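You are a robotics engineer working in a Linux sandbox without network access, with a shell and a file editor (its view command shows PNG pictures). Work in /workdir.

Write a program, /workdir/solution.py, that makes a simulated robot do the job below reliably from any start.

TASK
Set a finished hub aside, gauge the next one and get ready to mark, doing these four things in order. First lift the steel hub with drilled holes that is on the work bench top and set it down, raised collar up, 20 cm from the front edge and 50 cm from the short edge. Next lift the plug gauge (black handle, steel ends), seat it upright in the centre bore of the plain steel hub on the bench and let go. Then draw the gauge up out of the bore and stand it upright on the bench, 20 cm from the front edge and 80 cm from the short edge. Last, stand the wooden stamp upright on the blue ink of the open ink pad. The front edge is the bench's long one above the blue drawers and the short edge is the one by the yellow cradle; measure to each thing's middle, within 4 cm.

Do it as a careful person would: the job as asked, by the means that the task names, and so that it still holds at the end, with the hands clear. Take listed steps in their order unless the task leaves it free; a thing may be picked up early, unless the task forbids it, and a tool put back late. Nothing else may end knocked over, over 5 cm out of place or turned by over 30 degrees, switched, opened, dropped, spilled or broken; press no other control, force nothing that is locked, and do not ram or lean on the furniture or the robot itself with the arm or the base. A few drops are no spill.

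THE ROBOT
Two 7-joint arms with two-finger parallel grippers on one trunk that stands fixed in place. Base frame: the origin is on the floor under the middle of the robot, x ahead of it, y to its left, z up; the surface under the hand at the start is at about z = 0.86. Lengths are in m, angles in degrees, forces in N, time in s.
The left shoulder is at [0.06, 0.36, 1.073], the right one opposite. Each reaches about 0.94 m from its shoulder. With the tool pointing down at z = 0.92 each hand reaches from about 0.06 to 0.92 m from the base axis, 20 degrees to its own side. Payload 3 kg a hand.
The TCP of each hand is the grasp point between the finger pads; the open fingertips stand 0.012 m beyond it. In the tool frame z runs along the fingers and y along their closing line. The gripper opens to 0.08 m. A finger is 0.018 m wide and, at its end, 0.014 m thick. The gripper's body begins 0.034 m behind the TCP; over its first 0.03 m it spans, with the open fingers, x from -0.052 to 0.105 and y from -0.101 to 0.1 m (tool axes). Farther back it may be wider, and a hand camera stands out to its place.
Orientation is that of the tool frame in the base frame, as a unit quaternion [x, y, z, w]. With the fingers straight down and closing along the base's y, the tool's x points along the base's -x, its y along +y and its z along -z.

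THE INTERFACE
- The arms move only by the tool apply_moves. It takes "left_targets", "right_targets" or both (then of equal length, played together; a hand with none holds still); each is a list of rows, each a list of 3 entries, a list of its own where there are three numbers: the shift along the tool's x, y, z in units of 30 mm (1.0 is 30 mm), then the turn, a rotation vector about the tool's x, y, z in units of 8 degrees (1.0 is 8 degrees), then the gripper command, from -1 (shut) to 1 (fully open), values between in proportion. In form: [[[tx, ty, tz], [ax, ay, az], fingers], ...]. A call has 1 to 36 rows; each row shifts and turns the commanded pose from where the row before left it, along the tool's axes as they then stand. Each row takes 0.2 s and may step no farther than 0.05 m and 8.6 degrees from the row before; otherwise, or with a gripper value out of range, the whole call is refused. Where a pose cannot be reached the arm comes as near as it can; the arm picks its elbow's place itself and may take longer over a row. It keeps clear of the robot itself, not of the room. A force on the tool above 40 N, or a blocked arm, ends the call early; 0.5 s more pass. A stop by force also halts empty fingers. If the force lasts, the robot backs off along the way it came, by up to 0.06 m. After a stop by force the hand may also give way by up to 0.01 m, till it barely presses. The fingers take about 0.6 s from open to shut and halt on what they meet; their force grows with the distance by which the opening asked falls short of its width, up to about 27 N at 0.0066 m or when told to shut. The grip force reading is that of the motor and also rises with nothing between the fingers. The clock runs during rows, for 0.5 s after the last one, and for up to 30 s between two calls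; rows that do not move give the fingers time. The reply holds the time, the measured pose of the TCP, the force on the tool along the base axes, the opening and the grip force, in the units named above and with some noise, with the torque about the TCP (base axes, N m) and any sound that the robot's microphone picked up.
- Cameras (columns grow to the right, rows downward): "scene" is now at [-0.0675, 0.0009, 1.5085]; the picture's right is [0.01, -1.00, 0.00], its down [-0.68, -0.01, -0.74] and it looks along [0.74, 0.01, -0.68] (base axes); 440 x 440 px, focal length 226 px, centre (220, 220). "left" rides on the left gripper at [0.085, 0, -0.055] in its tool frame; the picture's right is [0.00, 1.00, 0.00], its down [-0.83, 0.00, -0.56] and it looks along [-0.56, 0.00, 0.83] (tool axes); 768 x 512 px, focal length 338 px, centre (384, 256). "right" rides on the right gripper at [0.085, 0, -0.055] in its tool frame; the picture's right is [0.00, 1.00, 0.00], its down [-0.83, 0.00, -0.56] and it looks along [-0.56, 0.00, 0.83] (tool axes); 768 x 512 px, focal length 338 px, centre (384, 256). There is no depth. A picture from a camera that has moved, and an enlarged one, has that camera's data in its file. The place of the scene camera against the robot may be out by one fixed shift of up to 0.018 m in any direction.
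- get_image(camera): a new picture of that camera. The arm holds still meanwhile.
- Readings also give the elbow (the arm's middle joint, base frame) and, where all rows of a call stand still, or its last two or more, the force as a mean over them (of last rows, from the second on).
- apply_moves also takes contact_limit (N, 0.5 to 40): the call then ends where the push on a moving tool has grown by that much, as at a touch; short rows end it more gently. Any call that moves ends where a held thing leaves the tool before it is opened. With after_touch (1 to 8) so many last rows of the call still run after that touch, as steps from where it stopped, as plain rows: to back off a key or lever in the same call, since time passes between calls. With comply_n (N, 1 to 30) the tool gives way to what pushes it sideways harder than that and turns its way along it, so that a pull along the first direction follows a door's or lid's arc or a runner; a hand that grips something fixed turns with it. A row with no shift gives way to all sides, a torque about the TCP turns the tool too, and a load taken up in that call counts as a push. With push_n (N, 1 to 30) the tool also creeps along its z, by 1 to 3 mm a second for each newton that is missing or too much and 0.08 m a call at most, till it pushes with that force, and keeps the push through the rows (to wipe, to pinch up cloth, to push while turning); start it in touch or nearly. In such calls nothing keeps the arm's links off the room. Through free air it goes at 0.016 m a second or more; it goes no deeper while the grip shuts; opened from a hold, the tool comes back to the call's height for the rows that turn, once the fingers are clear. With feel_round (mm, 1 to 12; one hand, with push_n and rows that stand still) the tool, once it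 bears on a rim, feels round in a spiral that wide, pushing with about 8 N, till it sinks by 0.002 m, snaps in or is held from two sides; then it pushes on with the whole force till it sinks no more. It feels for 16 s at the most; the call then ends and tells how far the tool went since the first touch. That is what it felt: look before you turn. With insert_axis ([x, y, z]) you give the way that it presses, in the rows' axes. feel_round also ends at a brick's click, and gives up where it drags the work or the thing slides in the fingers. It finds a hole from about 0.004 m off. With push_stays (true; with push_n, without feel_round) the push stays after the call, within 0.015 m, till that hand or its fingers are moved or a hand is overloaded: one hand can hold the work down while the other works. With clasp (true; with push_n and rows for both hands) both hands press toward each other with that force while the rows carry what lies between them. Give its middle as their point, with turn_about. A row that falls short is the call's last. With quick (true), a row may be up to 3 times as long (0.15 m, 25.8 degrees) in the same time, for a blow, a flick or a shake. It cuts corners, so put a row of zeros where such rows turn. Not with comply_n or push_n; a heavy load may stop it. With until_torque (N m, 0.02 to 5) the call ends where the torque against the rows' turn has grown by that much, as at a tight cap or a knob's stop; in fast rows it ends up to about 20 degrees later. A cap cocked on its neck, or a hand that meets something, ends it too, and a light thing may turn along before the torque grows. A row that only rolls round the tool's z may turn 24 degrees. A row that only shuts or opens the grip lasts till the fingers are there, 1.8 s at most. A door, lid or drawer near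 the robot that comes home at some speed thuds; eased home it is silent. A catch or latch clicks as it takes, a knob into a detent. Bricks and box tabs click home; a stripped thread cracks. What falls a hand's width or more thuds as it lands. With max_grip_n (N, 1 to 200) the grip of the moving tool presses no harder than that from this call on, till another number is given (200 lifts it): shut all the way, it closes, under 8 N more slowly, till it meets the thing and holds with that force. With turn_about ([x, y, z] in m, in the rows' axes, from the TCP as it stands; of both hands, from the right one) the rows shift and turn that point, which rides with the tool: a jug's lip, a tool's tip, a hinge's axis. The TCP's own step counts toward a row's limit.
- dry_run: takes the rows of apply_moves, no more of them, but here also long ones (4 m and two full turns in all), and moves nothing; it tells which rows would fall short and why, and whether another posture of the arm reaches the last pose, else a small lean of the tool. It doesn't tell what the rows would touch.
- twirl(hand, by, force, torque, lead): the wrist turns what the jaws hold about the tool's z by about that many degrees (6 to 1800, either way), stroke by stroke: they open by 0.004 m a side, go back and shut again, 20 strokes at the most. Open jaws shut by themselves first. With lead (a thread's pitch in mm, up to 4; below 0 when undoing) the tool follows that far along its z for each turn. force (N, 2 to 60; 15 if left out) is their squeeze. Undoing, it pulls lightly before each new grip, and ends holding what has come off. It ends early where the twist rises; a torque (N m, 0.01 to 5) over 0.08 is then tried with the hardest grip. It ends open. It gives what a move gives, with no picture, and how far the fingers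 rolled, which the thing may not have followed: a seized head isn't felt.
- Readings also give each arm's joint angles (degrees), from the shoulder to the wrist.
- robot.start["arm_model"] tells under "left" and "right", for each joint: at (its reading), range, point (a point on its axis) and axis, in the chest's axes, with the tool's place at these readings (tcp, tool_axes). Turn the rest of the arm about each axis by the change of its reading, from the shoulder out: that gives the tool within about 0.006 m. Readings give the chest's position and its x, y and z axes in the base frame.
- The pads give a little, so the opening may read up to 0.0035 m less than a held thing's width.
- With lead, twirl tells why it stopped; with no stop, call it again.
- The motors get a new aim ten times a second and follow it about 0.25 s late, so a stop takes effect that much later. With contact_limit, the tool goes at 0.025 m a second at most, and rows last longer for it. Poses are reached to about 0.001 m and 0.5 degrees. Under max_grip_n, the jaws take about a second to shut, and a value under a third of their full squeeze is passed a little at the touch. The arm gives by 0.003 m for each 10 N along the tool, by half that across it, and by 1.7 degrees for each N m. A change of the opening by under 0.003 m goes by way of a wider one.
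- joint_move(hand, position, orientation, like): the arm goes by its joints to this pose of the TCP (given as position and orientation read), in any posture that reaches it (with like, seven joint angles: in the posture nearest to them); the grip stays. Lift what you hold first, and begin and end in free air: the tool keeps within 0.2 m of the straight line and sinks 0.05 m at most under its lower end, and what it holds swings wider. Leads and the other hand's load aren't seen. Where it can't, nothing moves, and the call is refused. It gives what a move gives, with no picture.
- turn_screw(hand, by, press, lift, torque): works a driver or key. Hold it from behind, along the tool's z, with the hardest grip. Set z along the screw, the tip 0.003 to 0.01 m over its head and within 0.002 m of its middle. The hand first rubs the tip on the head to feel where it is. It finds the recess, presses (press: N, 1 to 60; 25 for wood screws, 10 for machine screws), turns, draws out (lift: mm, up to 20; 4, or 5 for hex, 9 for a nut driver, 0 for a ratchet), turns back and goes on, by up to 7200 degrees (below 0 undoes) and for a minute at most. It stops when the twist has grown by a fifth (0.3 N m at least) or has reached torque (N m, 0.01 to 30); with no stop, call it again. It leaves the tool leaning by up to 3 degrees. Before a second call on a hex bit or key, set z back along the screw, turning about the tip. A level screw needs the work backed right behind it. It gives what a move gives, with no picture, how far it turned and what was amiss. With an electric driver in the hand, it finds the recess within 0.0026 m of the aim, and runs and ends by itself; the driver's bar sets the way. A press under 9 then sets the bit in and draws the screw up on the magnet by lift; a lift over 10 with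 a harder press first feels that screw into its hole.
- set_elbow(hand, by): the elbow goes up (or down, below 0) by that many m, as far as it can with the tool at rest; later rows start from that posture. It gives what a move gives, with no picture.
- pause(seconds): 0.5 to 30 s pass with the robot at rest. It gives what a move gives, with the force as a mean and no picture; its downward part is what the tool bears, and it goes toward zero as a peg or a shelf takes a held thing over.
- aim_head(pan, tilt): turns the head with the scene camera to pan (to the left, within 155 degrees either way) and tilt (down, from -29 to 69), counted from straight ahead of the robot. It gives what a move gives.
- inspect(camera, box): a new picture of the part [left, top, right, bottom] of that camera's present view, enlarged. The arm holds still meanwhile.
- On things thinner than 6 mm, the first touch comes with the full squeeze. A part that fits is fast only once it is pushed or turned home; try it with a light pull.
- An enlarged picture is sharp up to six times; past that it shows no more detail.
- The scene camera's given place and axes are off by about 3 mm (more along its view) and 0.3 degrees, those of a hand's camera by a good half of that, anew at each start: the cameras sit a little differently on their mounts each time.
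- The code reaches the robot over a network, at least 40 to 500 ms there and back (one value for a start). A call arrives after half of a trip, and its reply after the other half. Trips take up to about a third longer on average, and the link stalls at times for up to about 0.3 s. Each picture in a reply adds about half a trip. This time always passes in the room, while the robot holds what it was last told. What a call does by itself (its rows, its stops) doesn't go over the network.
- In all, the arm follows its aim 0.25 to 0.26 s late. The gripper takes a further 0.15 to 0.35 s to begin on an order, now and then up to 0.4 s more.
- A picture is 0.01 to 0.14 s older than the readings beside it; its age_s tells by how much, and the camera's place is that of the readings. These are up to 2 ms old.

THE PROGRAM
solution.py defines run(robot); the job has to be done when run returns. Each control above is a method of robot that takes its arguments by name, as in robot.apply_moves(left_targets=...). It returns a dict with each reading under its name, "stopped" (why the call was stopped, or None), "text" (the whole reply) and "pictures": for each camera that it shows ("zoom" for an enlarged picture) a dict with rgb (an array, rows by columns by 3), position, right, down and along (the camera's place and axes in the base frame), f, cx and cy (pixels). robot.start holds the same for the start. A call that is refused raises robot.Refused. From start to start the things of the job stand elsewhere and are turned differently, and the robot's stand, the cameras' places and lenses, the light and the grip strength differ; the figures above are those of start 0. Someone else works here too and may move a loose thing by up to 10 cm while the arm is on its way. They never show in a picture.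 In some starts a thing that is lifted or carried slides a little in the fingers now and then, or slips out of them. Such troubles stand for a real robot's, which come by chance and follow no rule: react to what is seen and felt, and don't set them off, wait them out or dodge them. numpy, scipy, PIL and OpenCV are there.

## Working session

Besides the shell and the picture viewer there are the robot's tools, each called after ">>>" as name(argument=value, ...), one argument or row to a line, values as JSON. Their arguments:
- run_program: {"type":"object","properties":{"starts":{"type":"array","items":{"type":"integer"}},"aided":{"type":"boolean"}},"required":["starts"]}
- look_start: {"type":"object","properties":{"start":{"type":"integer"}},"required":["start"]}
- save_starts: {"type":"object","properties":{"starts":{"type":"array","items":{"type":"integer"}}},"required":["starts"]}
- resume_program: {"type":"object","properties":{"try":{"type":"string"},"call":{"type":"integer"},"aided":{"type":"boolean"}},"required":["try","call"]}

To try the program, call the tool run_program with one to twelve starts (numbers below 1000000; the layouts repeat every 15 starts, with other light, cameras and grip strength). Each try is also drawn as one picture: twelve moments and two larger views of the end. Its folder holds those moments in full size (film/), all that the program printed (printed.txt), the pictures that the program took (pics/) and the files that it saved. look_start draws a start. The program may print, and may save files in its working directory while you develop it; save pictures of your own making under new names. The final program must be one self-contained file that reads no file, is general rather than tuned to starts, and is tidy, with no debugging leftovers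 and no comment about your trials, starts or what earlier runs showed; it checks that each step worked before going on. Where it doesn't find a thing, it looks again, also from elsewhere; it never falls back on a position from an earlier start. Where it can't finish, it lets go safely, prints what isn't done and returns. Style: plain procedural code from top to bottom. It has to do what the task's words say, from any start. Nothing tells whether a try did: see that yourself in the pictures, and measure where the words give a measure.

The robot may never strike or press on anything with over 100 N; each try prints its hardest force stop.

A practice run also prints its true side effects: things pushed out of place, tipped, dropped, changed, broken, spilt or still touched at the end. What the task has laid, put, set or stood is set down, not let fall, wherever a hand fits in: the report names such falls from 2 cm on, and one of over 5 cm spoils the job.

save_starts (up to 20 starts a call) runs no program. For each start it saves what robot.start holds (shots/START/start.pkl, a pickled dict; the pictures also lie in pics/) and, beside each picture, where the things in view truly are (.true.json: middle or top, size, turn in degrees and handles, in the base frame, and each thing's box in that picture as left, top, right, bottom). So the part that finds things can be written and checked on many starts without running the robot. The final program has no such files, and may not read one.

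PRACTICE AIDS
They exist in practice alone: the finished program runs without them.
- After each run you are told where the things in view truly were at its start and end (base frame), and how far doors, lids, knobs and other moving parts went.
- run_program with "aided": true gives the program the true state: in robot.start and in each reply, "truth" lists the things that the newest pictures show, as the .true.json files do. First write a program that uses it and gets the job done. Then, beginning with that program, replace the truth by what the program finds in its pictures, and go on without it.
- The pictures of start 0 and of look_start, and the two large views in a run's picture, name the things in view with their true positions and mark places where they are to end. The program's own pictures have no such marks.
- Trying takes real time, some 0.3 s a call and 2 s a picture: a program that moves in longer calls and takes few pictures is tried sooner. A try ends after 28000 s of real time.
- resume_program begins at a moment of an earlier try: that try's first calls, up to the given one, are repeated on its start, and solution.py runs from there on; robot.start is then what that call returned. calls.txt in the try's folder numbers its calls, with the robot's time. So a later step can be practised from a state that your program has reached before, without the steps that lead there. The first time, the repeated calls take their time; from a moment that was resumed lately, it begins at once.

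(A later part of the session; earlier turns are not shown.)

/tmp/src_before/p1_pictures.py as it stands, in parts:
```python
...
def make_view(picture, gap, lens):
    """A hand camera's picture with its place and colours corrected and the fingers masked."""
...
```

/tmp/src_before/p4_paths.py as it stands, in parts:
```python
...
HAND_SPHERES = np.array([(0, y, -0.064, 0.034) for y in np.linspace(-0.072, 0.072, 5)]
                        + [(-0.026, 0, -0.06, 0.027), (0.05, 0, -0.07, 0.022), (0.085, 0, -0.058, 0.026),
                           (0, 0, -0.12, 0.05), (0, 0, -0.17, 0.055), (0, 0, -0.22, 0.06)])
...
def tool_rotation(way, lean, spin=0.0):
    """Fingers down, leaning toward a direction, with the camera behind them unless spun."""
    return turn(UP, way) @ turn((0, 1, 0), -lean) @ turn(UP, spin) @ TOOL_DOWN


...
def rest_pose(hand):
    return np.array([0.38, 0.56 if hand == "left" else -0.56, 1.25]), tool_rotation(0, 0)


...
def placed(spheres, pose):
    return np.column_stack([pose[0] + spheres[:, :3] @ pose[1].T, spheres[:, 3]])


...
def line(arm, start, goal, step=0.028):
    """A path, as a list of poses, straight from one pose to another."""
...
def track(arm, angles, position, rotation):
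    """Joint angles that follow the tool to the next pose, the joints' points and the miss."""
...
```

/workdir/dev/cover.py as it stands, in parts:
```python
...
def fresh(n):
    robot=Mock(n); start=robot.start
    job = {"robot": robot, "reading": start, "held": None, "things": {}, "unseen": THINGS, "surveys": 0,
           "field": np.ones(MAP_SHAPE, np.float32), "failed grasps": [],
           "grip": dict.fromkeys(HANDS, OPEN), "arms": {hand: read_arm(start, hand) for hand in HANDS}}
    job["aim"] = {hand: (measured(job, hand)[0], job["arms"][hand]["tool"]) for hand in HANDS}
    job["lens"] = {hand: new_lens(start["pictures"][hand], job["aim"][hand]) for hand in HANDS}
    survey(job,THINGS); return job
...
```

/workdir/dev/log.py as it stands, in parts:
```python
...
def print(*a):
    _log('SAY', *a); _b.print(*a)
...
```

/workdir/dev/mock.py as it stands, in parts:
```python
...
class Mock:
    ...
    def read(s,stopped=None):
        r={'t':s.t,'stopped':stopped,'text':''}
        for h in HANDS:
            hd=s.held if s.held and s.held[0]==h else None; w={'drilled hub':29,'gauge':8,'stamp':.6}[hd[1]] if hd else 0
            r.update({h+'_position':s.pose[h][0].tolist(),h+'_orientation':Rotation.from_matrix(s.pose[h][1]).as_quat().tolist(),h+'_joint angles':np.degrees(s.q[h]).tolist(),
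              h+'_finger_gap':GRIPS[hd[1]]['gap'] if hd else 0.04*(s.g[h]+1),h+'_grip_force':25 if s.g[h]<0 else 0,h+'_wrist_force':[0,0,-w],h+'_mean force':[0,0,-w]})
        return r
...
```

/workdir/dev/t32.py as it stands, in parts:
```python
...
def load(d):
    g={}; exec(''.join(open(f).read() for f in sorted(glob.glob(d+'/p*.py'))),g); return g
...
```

```bash
cd /workdir; awk '/drop stamp/{f=1} f' runs/060_start10/log.txt | cut -c1-230 | head -52
```

```text
SAY While testing: drop stamp [ 0.682 -0.059  0.957]
   #154 t=440.6 r n=15  [ 635.5 -178.6  957.7] F[-0.2  0.2 -0.2] gap 37.1 N0  
   #155 t=443.0 r n=5  [ 635.6 -178.5  958. ] F[ 0.2 -0.  -0.1] gap 0.0 N21  
   #156 t=444.9 r n=0  [ 635.6 -178.5  958. ] F[-0.   0.1  0. ] gap 0.0 N20  
SAY Trying to stand the stamp on the ink: the stamp is not in the fingers
   #157 t=448.6 r n=13  [ 610.9 -175.  1070.3] F[ 0.2 -0.1  0.4] gap 0.0 N21  
   #158 t=450.5 r n=1  [ 610.8 -175.1 1070. ] F[ 0.   0.2 -0. ] gap 80.1 N0  
   #159 t=455.6 r n=21  [ 382.4 -561.  1251.3] F[ 0.4 -0.5 -0.3] gap 80.1 N0  
      TRUTH rubber stamp ([0.704, -0.002, 0.899], -32.0, 0) -> ([0.69, -0.022, 0.876], -28.0, 89)
SURVEY {'drilled hub': ([0.572, 0.368], 1.0, 0.45), 'plain hub': ([0.849, -0.2], 1.0, 0.45), 'gauge': ([0.569, 0.067], 1.0, np.float64(1.45)), 'stamp': ([0.672, -0.059], 0.0, 0.82), 'ink': ([0.558, -0.386], 1.0, 0.71)} [0.37  0.86
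   #175 t=512.1 l n=12  [ 380.5  561.3 1248. ] F[ 0.4 -0.4  0.5] gap 79.8 N0  
PLAN stamp right cost -26.2 lean 20 cam -117 q[ 16  39  14  97   7  28 -44] HAUL 0.059 [0.   0.02 0.  ]
   #177 t=518.9 r n=27  [682.1 -41.  979.9] F[0.1 0.6 0.1] gap 80.1 N0  
  SEE v59 stamp [ 0.6711 -0.058   0.874 ] moved 1.9 score 0.85 err [-18.9 -36. ]
   #179 t=522.7 r n=5  [692.8 -21.5 925.2] F[-0.3 -0.9 -0.1] gap 80.1 N0  
      TRUTH rubber stamp ([0.69, -0.022, 0.876], -28.0, 89) -> ([0.607, -0.045, 0.876], -30.0, 89)
  SEE v60 stamp [ 0.5856 -0.077   0.874 ] moved 87.5 score 0.91 err [-21.4 -32. ]
   #181 t=527.2 r n=4  [684.2 -40.2 981.8] F[-0.1  0.2  0.4] gap 80.1 N0  
PLAN stamp right cost -25.7 lean 20 cam -121 q[ 15  28  16 118   9  18 -39] HAUL 0.059 [0.   0.02 0.  ]
   #183 t=536.6 r n=19  [599.1 -58.9 982.1] F[-0.7 -0.1  0.5] gap 80.1 N0  
  SEE v61 stamp [ 0.5855 -0.0799  0.874 ] moved 2.9 score 0.84 err [-21.5 -34.9]
   #185 t=540.3 r n=5  [607.  -42.9 924.5] F[-0.3 -0.8  0. ] gap 80.1 N0  
SAY Trying to stand the stamp on the ink: the stamp is not in sight where it was
   #187 t=544.7 r n=14  [ 587.4  -74.6 1040.2] F[ 0.  -0.5 -1. ] gap 80.1 N0  
   #188 t=550.6 r n=25  [ 379.3 -558.4 1247.9] F[ 0.3 -0.6  0.6] gap 80.1 N0  
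SURVEY {'drilled hub': ([0.572, 0.368], 1.0, 0.44), 'plain hub': ([0.847, -0.2], 1.0, 0.41), 'gauge': ([0.569, 0.067], 1.0, np.float64(1.52)), 'stamp': ([0.587, -0.082], 0.0, 0.86), 'ink': ([0.557, -0.383], 1.0, 0.69)} [0.37  0.86
   #204 t=606.7 r n=13  [ 379.  -560.7 1248.7] F[0.2 0.2 0.4] gap 80.1 N0  
PLAN stamp left cost -26.6 lean 20 cam 60 q[ 21  41  23  91 -40  61 -58] HAUL 0.059 [0.   0.02 0.  ]
   #206 t=615.4 l n=36  [ 596.9  -61.9 1011.2] F[ 0.  -0.3 -0.6] gap 79.8 N0  
   #207 t=616.9 l n=3  [596.1 -63.5 980.9] F[-0.8 -0.5  0.6] gap 79.8 N0  
  SEE v73 stamp [ 0.5867 -0.0795  0.874 ] moved 2.3 score 0.93 err [-20.3 -34.5]
   #209 t=620.5 l n=6  [608.6 -43.2 924.4] F[ 0.6 -0.3 -0.3] gap 79.8 N0  
  SEE v74 stamp [ 0.5862 -0.08    0.874 ] moved 0.7 score 0.81 err [-20.8 -35. ]
   #211 t=625.4 l n=10 8 [616.  -26.2 878.6] F[-0.8  0.2  0.5] gap 79.8 N0  
   #212 t=627.6 l n=1  [615.8 -26.3 878.8] F[-0.2  0.1  0.2] gap 30.0 N27  
   #213 t=630.1 l n=8  [ 604.  -101.9  898.3] F[ 0.9 -0.1 -0.6] gap 30.0 N27  
   #214 t=633.8 l n=22 3 [ 604.  -102.4  879. ] F[-0.5  0.4 -0.2] gap 30.0 N28 TOUCH14 
   #215 t=635.6 l n=1  [ 604.  -102.4  879. ] F[ 0.1 -0.2 -0.2] gap 80.1 N0  
   #216 t=637.0 l n=2  [ 604.  -102.4  879. ] F[-0.2 -0.3 -0. ] gap 80.1 N0  
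   #217 t=640.8 l n=14  [ 585.3 -134.6  995.9] F[ 0.3  0.1 -0.5] gap 80.1 N0  
      TRUTH rubber stamp ([0.607, -0.045, 0.876], -30.0, 89) -> ([0.594, -0.121, 0.876], -29.0, 89)
  SEE v75 stamp [ 0.5744 -0.1558  0.874 ] moved 1.1 score 0.94 err [-19.6 -34.8]
PLAN stamp left cost 2.4 lean 5 cam 61 q[ 17  45  28  87 -18  53 -70] 
   #220 t=659.2 l n=20  [607.8 -97.6 966.4] F[-0.1 -0.6 -0.5] gap 80.1 N0  
  SEE v76 stamp [ 0.5745 -0.1553  0.874 ] moved 0.5 score 0.88 err [-19.5 -34.3]
   #222 t=662.5 l n=5  [ 603.  -100.4  918.1] F[-0.2  0.   0. ] gap 80.1 N0  
  SEE v77 stamp [ 0.5744 -0.1559  0.874 ] moved 0.7 score 0.82 err [-19.6 -34.9]
   #224 t=667.0 l n=8 8 [ 603.8 -104.2  878.2] F[0.2 0.4 0.3] gap 80.1 N0  
   #225 t=668.8 l n=1  [ 603.8 -104.3  878.3] F[-0.2 -0.   0.1] gap 30.0 N28  
   #226 t=676.3 l n=33  [ 560.9 -163.6  949.2] F[-0.9  0.2 -1.2] gap 30.0 N27  
      TRUTH rubber stamp ([0.594, -0.121, 0.876], -29.0, 89) -> ([0.563, -0.162, 0.929], -59.0, 2)
  HELD v78 stamp shift [ 0. -0.  0.] tilt 0.4 err [-0.3  0.1 -0.5] ([0.563, -0.162, 0.929], -59.0, 2)
```

```bash
cd /workdir && grep -A8 "drop gauge" runs/060_start5/log.txt | cut -c1-170 | head -24; echo; awk '/drop stamp/{f=1} f' runs/060_start8/log.txt | grep -E "SAY|PLAN|TRUTH rub|SEE|TOUCH|HELD" | sed 's/TRUTH rubber stamp.*->/T/; s/ err.*//; s/q\[.*\] H/H/; s/q\[.*\]//' | cut -c1-130 | head -34
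```

```text
SAY While testing: drop gauge [0.541 0.003 1.037]
   #74 t=169.2 l n=16  [ 519.3   18.4 1017.5] F[-0.6 -0.2 -0.2] gap 52.0 N0  
   #75 t=171.8 l n=5  [ 519.3   18.3 1017. ] F[-0.  0. -0.] gap 0.0 N20  
   #76 t=173.4 l n=0  [ 519.3   18.3 1017. ] F[ 0.1 -0.2 -0.2] gap 0.0 N20  
SAY Trying to stand the gauge on the bench: the gauge is not in the fingers
   #77 t=177.0 l n=14  [ 489.1   38.7 1133.2] F[0.2 0.7 0.1] gap 0.0 N21  
   #78 t=178.5 l n=1  [ 489.3   38.7 1133. ] F[-0.4  0.2 -0.2] gap 80.0 N0  
   #79 t=183.6 l n=22  [ 381.5  559.6 1249.1] F[ 0.7 -0.1 -0.1] gap 80.0 N0  
      TRUTH bore plug gauge ([0.716, -0.12, 0.976], 14.0, 0) -> ([0.542, 0.002, 0.93], 14.0, 0)

SAY While testing: drop stamp [ 0.566 -0.259  0.957]
SAY Trying to stand the stamp on the ink: the stamp is not in the fingers
      T ([0.626, -0.254, 0.876], 99.0, 89)
PLAN stamp right cost 29.3 lean 5 cam -6  
  SEE v59 stamp [ 0.5844 -0.2614  0.874 ] moved 3.1 score 0.91
  SEE v60 stamp [ 0.5841 -0.2613  0.874 ] moved 0.3 score 0.84
   #182 t=473.2 r n=8 8 [ 643.4 -252.6  887.4] F[-0.1 -0.2  1. ] gap 79.8 N0 TOUCH7 
SAY Trying to stand the stamp on the ink: the fingers met something on their way to the stamp
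PLAN stamp right cost 30.6 lean 5 cam -7  
  SEE v71 stamp [ 0.5841 -0.2614  0.874 ] moved 2.7 score 0.93
  SEE v72 stamp [ 0.5845 -0.2614  0.874 ] moved 0.4 score 0.84
   #208 t=555.3 r n=8 8 [ 644.7 -251.7  886.6] F[-0.2 -0.6 -0.6] gap 79.7 N0 TOUCH8 
SAY Trying to stand the stamp on the ink: the fingers met something on their way to the stamp
PLAN stamp right cost 39.5 lean 35 cam 160  
  SEE v83 stamp [ 0.586  -0.2605  0.874 ] moved 1.4 score 0.95
  SEE v84 stamp [ 0.5864 -0.2604  0.874 ] moved 0.3 score 0.94
      T ([0.574, -0.268, 0.928], 128.0, 8)
  HELD v85 stamp shift [0. 0. 0.] tilt 0.4
   #241 t=647.6 r n=34 3 [ 543.6 -271.7  922.9] F[-0.1  0.5  1.4] gap 29.8 N30 TOUCH17 
      T ([0.542, -0.268, 0.899], 128.0, 0)
  SEE v86 stamp [ 0.5416 -0.2691  0.86  ] moved 4.3 score 0.93
PLAN stamp right cost 1.5 lean 15 cam -154  
  SEE v87 stamp [ 0.5421 -0.2677  0.86  ] moved 1.5 score 1.02
  SEE v88 stamp [ 0.5415 -0.2681  0.86  ] moved 0.7 score 1.02
SAY While testing: drop stamp [ 0.546 -0.306  0.957]
SAY Trying to stand the stamp on the ink: the stamp is not in the fingers
      T ([0.546, -0.305, 0.899], 128.0, 0)
PLAN stamp right cost 0.4 lean 15 cam -174  
  SEE v99 stamp [ 0.5461 -0.3053  0.86  ] moved 0.7 score 1.02
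  SEE v100 stamp [ 0.5457 -0.3054  0.86  ] moved 0.4 score 1.02
      T ([0.574, -0.542, 0.937], 94.0, 0)
  HELD v101 stamp shift [0. 0. 0.] tilt 0.1
  SEE v101 ink [ 0.569  -0.5432  0.874 ] moved 5.3 score 0.66
   #289 t=760.0 r n=34 3 [ 569.6 -543.8  933.3] F[-0.3  0.7 -0.2] gap 30.2 N28 TOUCH21 
```

```bash
cd /workdir && awk '/HELD v78/{f=1} f' runs/060_start10/log.txt | cut -c1-330 | head -24; grep -A22 "drop gauge" runs/060_start5/log.txt | cut -c1-150 | tail -14;  grep -A40 "drop gauge" runs/060_start5/log.txt | cut -c1-150 | sed -n 24,32p
```

```text
  HELD v78 stamp shift [ 0. -0.  0.] tilt 0.4 err [-0.3  0.1 -0.5] ([0.563, -0.162, 0.929], -59.0, 2)
   #229 t=679.5 l n=4  [ 561.1 -163.9  944.5] F[ 0.1 -0.3 -0.8] gap 30.0 N27  
   #230 t=680.9 l n=2  [ 561.1 -163.9  944.6] F[-0.2  0.3 -0.4] gap 30.0 N27  
   #231 t=682.6 l n=4 3 [ 559.7 -164.8  935.5] F[0.2 0.4 0. ] gap 30.0 N27  
   #232 t=687.4 l n=34 3 [ 561.  -164.5  919.3] F[1.  0.4 0.8] gap 30.0 N27 TOUCH19 
   #233 t=689.4 l n=1  [ 561.  -164.5  919.4] F[ 0.1 -0.  -0.1] gap 79.9 N0  
   #234 t=690.7 l n=2  [ 561.  -164.5  919.4] F[ 0.1 -0.1 -0.2] gap 79.9 N0  
   #235 t=696.2 l n=22  [ 392.7 -267.4  958.3] F[-0.4 -0.1 -0.3] gap 79.9 N0  
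      TRUTH rubber stamp ([0.563, -0.162, 0.929], -59.0, 2) -> ([0.562, -0.163, 0.899], -60.0, 0)
  SEE v79 stamp [ 0.5625 -0.1619  0.86  ] moved 2.2 score 1.01 err [0.5 1.1]
      dry: REACH ['left hand out of reach, approached as far as the arm can: row 1 (row 1: the arm would meet the other arm; short by 0.008 m and 0.0 degrees)']
   #237 t=702.9 l n=36  [ 392.8 -267.2  959.4] F[ 0.  -1.   1.6] gap 79.9 N0  
SAY Trying to stand the stamp on the ink: a hand fell short of its pose
      dry: WAYOUT left None [-51. -31.  92.] lean 83 share 0.3
      dry: REACH ['left hand out of reach, approached as far as the arm can: row 1 (row 1: the arm would meet the other arm; short by 0.003 m and 0.0 degrees)']
   #238 t=704.0 l n=12  [ 392.8 -267.2  959.4] F[0.2 0.1 0.6] gap 79.9 N0  
SAY While drawing back: a hand fell short of its pose
      dry: WAYOUT left None [-51. -31.  92.] lean 83 share 0.3
      dry: REACH ['left hand out of reach, approached as far as the arm can: row 1 (row 1: the arm would meet the other arm; short by 0.003 m and 0.0 degrees)']
   #239 t=705.2 l n=12  [ 392.8 -267.2  959.4] F[ 0.7  1.3 -0.1] gap 79.9 N0  
SAY While drawing back: a hand fell short of its pose
      dry: REACH ['left hand out of reach, approached as far as the arm can: row 1 (row 1: the arm would meet the other arm; short by 0.01 m and 0.0 degrees)']
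SAY Trying to stand the stamp on the ink: a hand fell short of its pose
      dry: WAYOUT left None [-51. -31.  92.] lean 83 share 0.3
SURVEY {'drilled hub': ([0.521, 0.317], 1.0, 0.47), 'plain hub': ([0.713, -0.122], 1.0, 0.4), 'gauge': ([0.541, 0.002], 1.0, np.float64(1.43)), 'stamp
   #95 t=234.6 r n=13  [ 379.7 -558.5 1248.3] F[-0.5  0.   0.9] gap 79.7 N0  
PLAN gauge left cost 0.0 lean 20 cam 143 q[ 11   8  25 129  -8  24   5] 
   #97 t=239.1 l n=18  [ 512.3   21.5 1093.2] F[0.4 0.5 0. ] gap 80.0 N0  
  SEE v31 gauge [0.5407 0.002  0.86  ] moved 0.6 score 1.63 err [-1.3  0. ]
   #99 t=241.3 l n=5  [ 527.8   10.7 1036.8] F[-0.3  0.  -0.6] gap 80.0 N0  
  SEE v32 gauge [0.5415 0.0021 0.86  ] moved 0.7 score 1.30 err [-0.5  0.1]
   #101 t=245.1 l n=10 8 [540.5   4.7 990.1] F[-0.5  0.4  0.1] gap 80.0 N0  
   #102 t=246.9 l n=1  [540.9   4.5 990.1] F[-1.4 -0.8  0.2] gap 45.8 N26  
   #104 t=249.5 l n=7  [ 517.1   22.7 1014.9] F[ 0.8 -0.9 -6.8] gap 45.8 N26  
      TRUTH bore plug gauge ([0.542, 0.002, 0.93], 14.0, 0) -> ([0.519, 0.021, 0.955], 14.0, 0)
  HELD v33 gauge shift [ 0.2 -1.   2. ] tilt 1.7 err [-2.7  0.7  1.9] ([0.519, 0.021, 0.955], 14.0, 0)
   #106 t=251.9 l n=2  [ 519.9   21.8 1012.7] F[-0.4 -0.4 -7.6] gap 45.8 N26  
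   #107 t=253.2 l n=3 5 [ 519.7   20.8 1003.9] F[ 0.9  0.4 -8. ] gap 45.8 N26  
   #108 t=257.7 l n=34 5 [520.3  21.1 990.7] F[-0.3 -0.9 -7.1] gap 45.8 N26 TOUCH19 
   #109 t=259.0 l n=1  [520.3  21.1 990.8] F[-0.1  0.  -1.1] gap 79.9 N0  
   #110 t=260.1 l n=2  [520.3  21.2 990.7] F[ 0.   0.1 -0.1] gap 79.9 N0  
   #111 t=263.6 l n=14  [ 495.    40.7 1104.7] F[-0.4 -0.1  0.3] gap 79.9 N0  
      TRUTH bore plug gauge ([0.519, 0.021, 0.955], 14.0, 0) -> ([0.519, 0.022, 0.93], 14.0, 0)
  SEE v34 gauge [0.5175 0.0215 0.86  ] moved 4.3 score 1.67 err [-1.5 -0.5]
PLAN stamp left cost 1.0 lean 15 cam 134 q[ 23  28  24 112 -21  29  14] 
   #114 t=269.6 l n=14  [ 506.5 -100.5 1018.1] F[0.2 0.6 1.6] gap 79.9 N0  
  SEE v35 stamp [ 0.5249 -0.1186  0.86  ] moved 1.0 score 1.02 err [-1.1 -0.6]
```

View /workdir/runs/060_start10/film/11_733s.png

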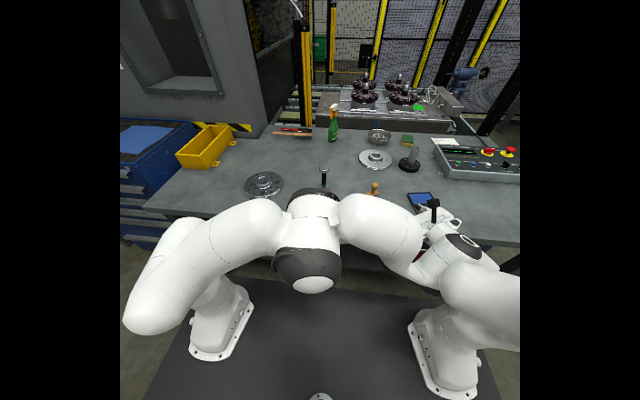

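```bash
cd /workdir && cat > dev/t35.py <<'EOF'
import sys; sys.argv=sys.argv[:1]+['x','0']; __name__='lib'
exec(open('/workdir/dev/cover.py').read())
d=pickle.load(open('/workdir/runs/060_start10/v79.pkl','rb')); v=make_view(d['picture'],d['gap'],d['lens']); pose=v['pose']; print(pose)
job=fresh(10); arm=job['arms']['left']; q=np.radians([[17,45,28,87,-18,53,-70]])
start=(np.array([0.6038,-0.1042,0.8782]),tool_rotation(-119,5,0))
for p in line(arm,start,pose)+[pose]*10: q,pts,e=track(arm,q,p[0][None],p[1][None])
print(np.degrees(q),e,pts)
sh=job['arms']['right']['points'][0]; print(job['arms']['right']['points'])
c=placed(HAND_SPHERES,pose); print(np.linalg.norm(c[:,:3]-sh,axis=1)-c[:,3]); print(np.linalg.norm(pts[0]-sh,axis=1))
a=job['arms']['right']; q=np.radians([job['robot'].start['right_joint angles']])
for p in line(a,(a['tcp'],a['tool']),rest_pose('right')): q,pts,e=track(a,q,p[0][None],p[1][None])
print(pts)
EOF
python dev/t35.py; grep -h "meet the other arm\|meet the" runs/0*/log.txt | sed 's/row [0-9]*//g; s/short by.*//' | sort | uniq -c | sort -rn | head -8 | cut -c1-200
```

```text
(array([ 0.3928, -0.2665,  0.9586]), array([[ 0.1105,  0.5142,  0.8506],
       [ 0.0501, -0.8576,  0.5119],
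       [ 0.9926, -0.0139, -0.1205]]))
[[ 77.3366  57.9668   3.5052  64.4984 -75.3309 104.5622 -54.734 ]] [0.] [[[ 0.0601  0.36    1.0732]
  [ 0.0601  0.36    1.0732]
  [ 0.1188  0.0986  1.2408]
  [ 0.1234  0.0549  1.171 ]
  [ 0.1854 -0.3083  1.035 ]
  [ 0.1854 -0.3083  1.035 ]
  [ 0.3077 -0.3177  0.9707]]]
[[ 0.0599 -0.36    1.0732]
 [ 0.0599 -0.36    1.0732]
 [ 0.1268 -0.346   1.3817]
 [ 0.204  -0.3229  1.3639]
 [ 0.579  -0.2119  1.3264]
 [ 0.579  -0.2119  1.3264]
 [ 0.6632 -0.1865  1.2194]]
[0.2567 0.2614 0.2704 0.2832 0.2994 0.2882 0.2688 0.2756 0.2036 0.1556 0.1113]
[0.72   0.72   0.4918 0.431  0.141  0.141  0.2715]
[[[ 0.0599 -0.36    1.0732]
  [ 0.0599 -0.36    1.0732]
  [-0.1166 -0.3417  1.3346]
  [-0.0549 -0.3744  1.3786]
  [ 0.298  -0.5281  1.457 ]
  [ 0.298  -0.5281  1.457 ]
  [ 0.38   -0.56    1.35  ]]]
     26       dry: REACH ['left hand out of reach, approached as far as the arm can:  (: the arm would meet the other arm; 
      7       dry: left hand would fall short: , 29, 30, 31, 32, 33, 34 (: the arm would meet the other arm; 
      6       dry: left hand would fall short: , 28, 29, 30, 31, 32, 33, 34 (: the arm would meet the other arm; 
      5       dry: right hand would fall short: , 14, 15, 16, 17, 18, 19, 20, 21, 22, 23, 24, 25, 26, 27, 28, 29, 30, 31, 32, 33, 34 (: the arm would meet the other arm; 
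      3       dry: left hand would fall short: , 11, 12, 13, 14, 15, 16, 17, 18, 19, 20, 21, 22, 23, 24, 25, 26, 27, 28, 29, 30, 31, 32, 33, 34 (: the arm would meet the other arm; 
      3       dry: left hand would fall short: , 10, 11, 12, 13, 14, 15, 16, 17, 18, 19, 20, 21, 22, 23, 24, 25, 26, 27, 28, 29, 30, 31, 32, 33, 34 (: the arm would meet the other arm; 
      2       dry: left hand would fall short: , 32, 33, 34 (: the arm would meet the other arm; 
      1       dry: right hand would fall short: , 15, 16, 17, 18, 19, 20, 21, 22, 23, 24, 25, 26, 27, 28, 29, 30, 31, 32, 33, 34 (: the arm would meet the other arm; 
```

```bash
cd /workdir && ls && ls src dev && wc -l src/*.py && cat src/p0_head.py src/p4_paths.py
```

```text
__pycache__
data
dev
final_v46.py
final_v47.py
pics
runs
shots
solution.py
src
src_old_hook
src_v33
src_v41
src_v45
src_v47
start0
dev:
a.png
base.py
build.sh
cover.py
cover2.py
cover3.py
drops.py
exp1.py
exp10.py
exp11.py
exp12.py
exp13.py
exp14.py
exp2.py
exp3.py
exp4.py
exp5.py
exp6.py
exp7.py
exp8.py
exp9.py
fing.py
forcehaul.py
h0.png
h1.png
load.py
log.py
m1.png
m2.png
mem.py
mock.py
moved.py
perturb.py
prof.py
resume.py
scan.sh
scan2.sh
show.py
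sub.py
t0.py
t1.py
t10.py
t11.py
t12.png
t12.py
t13.py
t14.png
t14.py
t15.png
t15.py
t16.py
t17.png
t17.py
t18.py
t19.py
t2.py
t20.py
t21.py
t22.py
t23.py
t24.py
t25.py
t26.py
t27.py
t28.py
t29.py
t3.py
t30.py
t31.py
t32.py
t33.py
t34.py
t35.py
t4.py
t5.py
t6.py
t7.py
t8.py
t9.py
topple.py
truth.py
unseen.png
v1.png
v2.png

src:
p0_head.py
p1_pictures.py
p2_find.py
p3_map.py
p4_paths.py
p5_robot.py
p6_plans.py
p7_steps.py
  110 src/p0_head.py
  182 src/p1_pictures.py
  414 src/p2_find.py
   81 src/p3_map.py
  218 src/p4_paths.py
  205 src/p5_robot.py
  204 src/p6_plans.py
  400 src/p7_steps.py
 1814 total
"""Set the drilled hub aside, gauge the plain hub, stand the gauge down and ink the stamp.

Lengths are in metres, angles in degrees and forces in newtons. A pose is a pair of a position
and a rotation matrix in the base frame. The origin of a thing is the middle of its underside.
"""
import itertools

import cv2
import numpy as np
from scipy import ndimage
from scipy.spatial.transform import Rotation

HANDS = ("left", "right")
THINGS = ("drilled hub", "plain hub", "gauge", "stamp", "ink")
UP = np.array([0.0, 0.0, 1.0])
BENCH_Z = 0.86

# Round things as stacks of cylinders: (radius, bottom, top).
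HUB_RADIUS = 0.095
BORE_RADIUS = 0.023
HUB = [(0.0945, 0.0, 0.0135), (0.0375, 0.0135, 0.0335)]
HUB_CHAMFERS = [((0.0245, 0.034), (0.023, 0.0325)), ((0.0365, 0.034), (0.038, 0.0325)),
                ((0.0932, 0.014), (0.095, 0.0122))]
HUB_HOLES = [(0.013, 0.066, 0), (0.006, 0.078, 30), (0.006, 0.078, 60), (0.0045, 0.054, 45)]
GAUGE = [(0.0229, 0.0012, 0.029), (0.010, 0.030, 0.125), (0.0229, 0.126, 0.140)]
GAUGE_BANDS = [(0.0107, 0.0353), (0.010, 0.0413), (0.0105, 0.1133), (0.0105, 0.118)]
GAUGE_RINGS = [("green", 0.0385), ("red", 0.1157)]
STAMP_BASE = (0.0305, 0.014, 0.017)
STAMP_KNOB = [(0.008, 0.018), (0.007, 0.036), (0.011, 0.046), (0.016, 0.058), (0.015, 0.067),
              (0.009, 0.074), (0.002, 0.077)]
INK_SIZE = (0.096, 0.058)
INK_HEIGHT = 0.014

# The heights on which a thing's foot and its top may rest once it has been dropped.
ON_BENCH = [(0.0, 0.0)]
FLOORS = {"gauge": list(itertools.product((0.0, 0.007, 0.014, 0.021, 0.028, 0.034), repeat=2)),
          "stamp": list(itertools.product((0.0, INK_HEIGHT), repeat=2))}

OPEN, SHUT = 1.0, -1.0

# Where each thing is gripped, the gap and the command that hold it, the leans of the hand by
# preference, and the push that tells that the thing is down. The hub is too heavy for the pads,
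# so the fingers are spread inside its bore, where their backs bite harder.
GRIPS = {
    "drilled hub": {"height": 0.030, "gap": 0.014, "hold": OPEN, "leans": (0, 5, 10, 16), "touch": 12},
    "gauge": {"height": 0.131, "gap": 0.046, "hold": SHUT, "leans": (20, 12, 30, 40, 50, 58), "touch": 5},
    "stamp": {"height": 0.059, "gap": 0.031, "hold": SHUT, "leans": (15, 0, 30, 45), "touch": 3},
}


class Trouble(Exception):
    """A step did not go as planned."""


# ---------------------------------------------------------------- geometry

def unit(vector):
    return vector / np.maximum(np.linalg.norm(vector, axis=-1, keepdims=True), 1e-9)


def turn(axis, degrees):
    return Rotation.from_rotvec(unit(np.asarray(axis, float)) * np.radians(degrees)).as_matrix()


def turn_onto(first, second):
    return turn(np.cross(first, second), angle_between(first, second))


def heading(degrees):
    return np.array([np.cos(np.radians(degrees)), np.sin(np.radians(degrees)), 0.0])


def bearing(vector):
    return float(np.degrees(np.arctan2(vector[1], vector[0])))


def angle_between(first, second):
    return float(np.degrees(np.arccos(np.clip(unit(first) @ unit(second), -1, 1))))


def turn_between(first, second):
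    return float(np.degrees(Rotation.from_matrix(first.T @ second).magnitude()))


def on_bench(point, height=0.0):
    return np.array([point[0], point[1], BENCH_Z + height])


def flat_distance(first, second):
    return float(np.hypot(first[0] - second[0], first[1] - second[1]))


def circle(radius, height, count):
    angles = np.linspace(0, 2 * np.pi, count, endpoint=False)
    return np.stack([radius * np.cos(angles), radius * np.sin(angles), np.full(count, height)], 1)


def box_corners(*axes):
    return np.array(list(itertools.product(*axes)), float)


def best_on_grid(score, start, spans, counts):
    """Maximise a vectorised score on ever finer grids round the best point so far."""
    best, spans = np.array(start, float), np.array(spans, float)
    for count in counts:
        grid = best + np.array(list(itertools.product(*[np.unique(np.linspace(-s, s, count)) for s in spans])))
        scores = score(grid)
        best, spans = grid[np.argmax(scores)], spans * 2.5 / (count - 1)
    return best, float(np.max(scores))


# ---------------------------------------------------------------- paths and their rating

TOOL_DOWN = np.diag([-1.0, 1.0, -1.0])
TRAVEL_Z = BENCH_Z + 0.29
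MARGIN = 0.04

# Spheres (x, y, z, radius) in the tool frame that cover the hand, its camera and the wrist.
HAND_SPHERES = np.array([(0, y, -0.064, 0.034) for y in np.linspace(-0.072, 0.072, 5)]
                        + [(-0.026, 0, -0.06, 0.027), (0.05, 0, -0.07, 0.022), (0.085, 0, -0.058, 0.026),
                           (0, 0, -0.12, 0.05), (0, 0, -0.17, 0.055), (0, 0, -0.22, 0.06)])
FINGER_SPHERES = np.array([(0, side * y, z, radius) for side in (1, -1)
                           for y, z, radius in ((0.047, 0.001, 0.011), (0.058, -0.022, 0.013))])

# Spheres in each thing's own frame. The hub's reach below it by as much as the arm sags under it.
SPHERES = {
    "hub": np.vstack([np.column_stack([circle(0.079, 0.002, 20), np.full(20, 0.017)]),
                      np.column_stack([circle(0.055, 0.004, 10), np.full(10, 0.018)]),
                      np.column_stack([circle(0.022, 0.016, 6), np.full(6, 0.02)])]),
    "gauge": np.array([(0, 0, 0.018, 0.025), (0, 0, 0.055, 0.014), (0, 0, 0.085, 0.014), (0, 0, 0.125, 0.025)]),
    "stamp": np.array([(0.015, 0, 0.014, 0.021), (-0.015, 0, 0.014, 0.021), (0, 0, 0.061, 0.018)]),
    "ink": np.column_stack([box_corners((-0.035, 0, 0.035), np.linspace(-0.09, 0.09, 7), (-0.02,)),
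                            np.full(21, 0.022)]),
}


def tool_rotation(way, lean, spin=0.0):
    """Fingers down, leaning toward a direction, with the camera behind them unless spun."""
    return turn(UP, way) @ turn((0, 1, 0), -lean) @ turn(UP, spin) @ TOOL_DOWN


def other_hand(hand):
    return HANDS[1 - HANDS.index(hand)]


def rest_pose(hand):
    return np.array([0.38, 0.56 if hand == "left" else -0.56, 1.25]), tool_rotation(0, 0)


def shifted(pose, shift):
    return pose[0] + shift, pose[1]


def compose(pose, inner):
    return pose[0] + pose[1] @ inner[0], pose[1] @ inner[1]


def inverse(pose):
    return -pose[1].T @ pose[0], pose[1].T


def placed(spheres, pose):
    return np.column_stack([pose[0] + spheres[:, :3] @ pose[1].T, spheres[:, 3]])


def eased(count):
    """Fractions of the way for that many rows, gentle at both ends."""
    run = np.arange(1, count + 1) / count
    return run - 0.7 * np.sin(2 * np.pi * run) / (2 * np.pi)


def pose_numbers(arm, pose):
    """Position, lean and spin, with the spin unwound the way that the last joint allows."""
    down = pose[1][:, 2]
    lean = unit(np.cross(-UP, down)) * np.radians(angle_between(-UP, down))
    level = Rotation.from_rotvec(-lean).as_matrix() @ pose[1] @ TOOL_DOWN
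    middle = bearing(pose[0] - 0.2 * down - arm["points"][0]) + arm["middle_spin"]
    spin = middle + (bearing(level[:, 0]) - middle + 180) % 360 - 180
    return np.array([*pose[0], *lean, np.radians(spin)])


def line(arm, start, goal, step=0.028):
    """A path, as a list of poses, straight from one pose to another."""
    first, last = pose_numbers(arm, start), pose_numbers(arm, goal)
    change = last - first
    degrees = np.degrees(np.linalg.norm(change[3:6]) + abs(change[6]))
    count = int(np.ceil(max(np.linalg.norm(change[:3]) / step, degrees / 4.9, 1)))
    numbers = first + eased(count)[:, None] * change
    rotations = (Rotation.from_rotvec(numbers[:, 3:6]) * Rotation.from_rotvec(numbers[:, 6:] * UP)).as_matrix()
    return list(zip(numbers[:, :3], rotations @ TOOL_DOWN))


def lines(arm, poses, step=0.028):
    return [pose for start, goal in zip(poses, poses[1:]) for pose in line(arm, start, goal, step)]


def swing(start, pivot, axis, angles, shifts=0.0):
    """A path that turns the tool rigidly about an axis through a pivot."""
    turns = Rotation.from_rotvec(np.outer(np.radians(angles), unit(axis))).as_matrix()
    return list(zip(pivot + turns @ (start[0] - pivot) + shifts, turns @ start[1]))


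def travel_path(arm, start, goal):
    """Up, over and down, for an empty hand."""
    if flat_distance(start[0], goal[0]) < 0.03 and angle_between(start[1][:, 0], goal[1][:, 0]) < 12:
        return line(arm, start, goal)
    high = []
    for position, rotation in (start, goal):
        rise = max(TRAVEL_Z - position[2], 0.0)
        inward = unit((arm["points"][0] - position) * (1, 1, 0))
        stretch = max(flat_distance(end, arm["points"][0]) for end in (position, position - 0.2 * rotation[:, 2]))
        high.append((position + rise * UP + np.clip(stretch - 0.7, 0, 0.6 * rise) * inward, rotation))
    return lines(arm, [start, *high, goal])


def carry_path(start, middle, goal, spin, rise, detour):
    """A level carry that takes the load's middle to a goal and turns it about the vertical."""
    way = goal - middle
    aside = detour * unit(np.cross(UP, way))
    run = eased(int(np.ceil(max((np.linalg.norm(way) + 1.5 * abs(detour)) / 0.018, abs(spin) / 3.5, 2))))
    shifts = np.outer(run, way * (1, 1, 0)) + np.outer(np.sin(np.pi * run), aside) + rise * UP
    lift = [shifted(start, share * rise * UP) for share in eased(int(np.ceil(abs(rise) / 0.012)))]
    path = lift + swing(start, middle, UP, run * spin, shifts)
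    drop = way[2] - rise
    return path + [shifted(path[-1], share * drop * UP) for share in eased(int(np.ceil(abs(drop) / 0.012)))]


def raising_path(start, thing, floor, rise, spin, shift):
    """A path that tips a lying thing upright over the edge of its foot while it turns and shifts it."""
    origin, axis = thing[0], thing[1][:, 2]
    hinge = unit(np.cross(axis, UP))
    edge = origin + (origin[2] - BENCH_Z - floor) * np.cross(axis, hinge)
    run = eased(int(np.hypot(100, spin) / 3.5))[:, None]
    turns = (Rotation.from_rotvec(run * spin * UP, degrees=True)
             * Rotation.from_rotvec(run * angle_between(axis, UP) * hinge, degrees=True)).as_matrix()
    lift = [shifted(start, share * rise * UP) for share in eased(4)]
    shifts = (rise + 0.01 * run ** 10) * UP + run * shift
    return lift + list(zip(edge + turns @ (start[0] - edge) + shifts, turns @ start[1]))


def read_arm(start, hand):
    """The arm's kinematic model in the base frame."""
    model = start["arm_model"][hand]
    chest, axes = np.array(start["chest position"]), np.array(start["chest axes"])
    limits = np.radians(model["range"])
    joint_axes = unit(np.array(model["axis"]) @ axes)
    tool = Rotation.from_matrix((np.array(model["tool_axes"]) @ axes).T).as_matrix()
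    return {"at": np.radians(model["at"]), "limits": limits, "axes": joint_axes,
            "points": chest + np.array(model["point"]) @ axes, "tcp": chest + np.array(model["tcp"]) @ axes,
            "tool": tool, "middle_spin": -np.degrees(limits[6].mean()) * np.sign(joint_axes[6] @ tool[:, 2])}


def arm_frames(arm, angles):
    """Joint axes, points on them and the tool's pose for many sets of joint angles."""
    rotation, shift = np.tile(np.eye(3), (len(angles), 1, 1)), np.zeros((len(angles), 3))
    axes, points = [], []
    for joint in range(7):
        axes.append(rotation @ arm["axes"][joint])
        points.append(rotation @ arm["points"][joint] + shift)
        step = Rotation.from_rotvec(axes[-1] * (angles[:, joint, None] - arm["at"][joint])).as_matrix()
        rotation, shift = step @ rotation, (step @ (shift - points[-1])[..., None])[..., 0] + points[-1]
    return np.stack(axes, 1), np.stack(points, 1), rotation @ arm["tcp"] + shift, rotation @ arm["tool"]


def track(arm, angles, position, rotation):
    """Joint angles that follow the tool to the next pose, the joints' points and the miss."""
    low, high = arm["limits"].T + np.radians([[2, 2, 2, 26, 2, 2, 2], [-2] * 7])
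    for iteration in range(4):
        axes, points, tcp, tool = arm_frames(arm, angles)
        twist = 0.5 * np.cross(tool, rotation, axis=1).sum(2)
        error = np.hstack([position - tcp, 0.2 * twist])
        if iteration == 3:
            return angles, points, np.linalg.norm(error, axis=1)
        jacobian = np.concatenate([np.cross(axes, tcp[:, None] - points), 0.2 * axes], 2)
        weights = np.clip(np.minimum(angles - low, high - angles) / 0.25, 0.1, 1)[..., None] * jacobian
        normal = jacobian.transpose(0, 2, 1) @ weights + 2e-5 * np.eye(6)
        change = (weights @ np.linalg.solve(normal, error[..., None]))[..., 0]
        angles = np.clip(angles + np.clip(change, -0.3, 0.3), low, high)


def thing_spheres(job, ignore):
    parts = [placed(SPHERES[name.split()[-1]], (thing["origin"], thing["rotation"]))
             for name, thing in job["things"].items() if name not in ignore]
    return np.vstack(parts + [np.zeros((0, 4))])


def clearance(job, centres, others):
    """Distance from points to the mapped obstacles and to a set of spheres."""
    cells = np.moveaxis((centres - MAP_LOW) / CELL - 0.5, -1, 0)
    distance = ndimage.map_coordinates(job["field"], cells, order=1, mode="nearest")
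    if len(others):
        squares = ((centres ** 2).sum(-1)[..., None] - 2 * centres @ others[:, :3].T
                   + (others[:, :3] ** 2).sum(1))
        distance = np.minimum(distance, (np.sqrt(np.maximum(squares, 0)) - others[:, 3]).min(-1))
    return distance


def rate(job, hand, paths, angles, name, supports, loads=None):
    """A cost for each path from reach, joint limits and clearance, and the joints at its end.

    The named thing is the one to be handled; it and the fingers may touch its supports.
    A cost of 100 or more means a collision, one of 1000 or more a pose out of reach.
    """
    arm = job["arms"][hand]
    others = np.vstack([thing_spheres(job, [name]), placed(HAND_SPHERES, rest_pose(other_hand(hand)))])
    untouched = thing_spheres(job, [name, *supports])
    spheres = np.tile(np.vstack([HAND_SPHERES, FINGER_SPHERES]), (len(paths), 1, 1))
    if loads is not None:
        spheres = np.concatenate([spheres, loads], 1)
    radii = np.hstack([np.full((len(paths), 3), 0.075), spheres[..., 3]])
    body = 3 + len(HAND_SPHERES)
    angles = np.broadcast_to(angles, (len(paths), 7))
    room, slack, miss = np.ones(radii.shape), np.full((len(paths), 7), np.pi), np.zeros(len(paths))
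    for index in range(1, max(map(len, paths)) + 2, 2):
        position, rotation = (np.array(part) for part in zip(*[path[min(index, len(path) - 1)] for path in paths]))
        angles, points, error = track(arm, angles, position, rotation)
        forearm = points[:, 4:5] + np.array([0, 0.3, 0.6])[:, None] * (points[:, 3:4] - points[:, 4:5])
        centres = np.concatenate([forearm, position[:, None] + spheres[..., :3] @ rotation.transpose(0, 2, 1)], 1)
        distance = np.hstack([clearance(job, centres[:, :body], others), clearance(job, centres[:, body:], untouched)])
        room, miss = np.minimum(room, distance - radii), np.maximum(miss, error)
        room[:, :body] = np.minimum(room[:, :body], 3 * (centres[:, :body, 2] - radii[:, :body] - BENCH_Z - 0.002))
        limits = arm["limits"].T + np.radians([[0, 0, 0, 20, 0, 0, 0], [0] * 7])
        slack = np.minimum(slack, np.minimum(angles - limits[0], limits[1] - angles))
    margin = np.where(np.arange(radii.shape[1]) < body, MARGIN, MARGIN / 2)
    costs = (8 * (np.maximum(1 - room / margin, 0) ** 2).sum(1) + 100 * (room.min(1) < -0.006)
             + 4 * (np.maximum(1 - slack / np.radians(28), 0) ** 2).sum(1) + 1000 * (miss > 0.004))
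    return costs, angles
```

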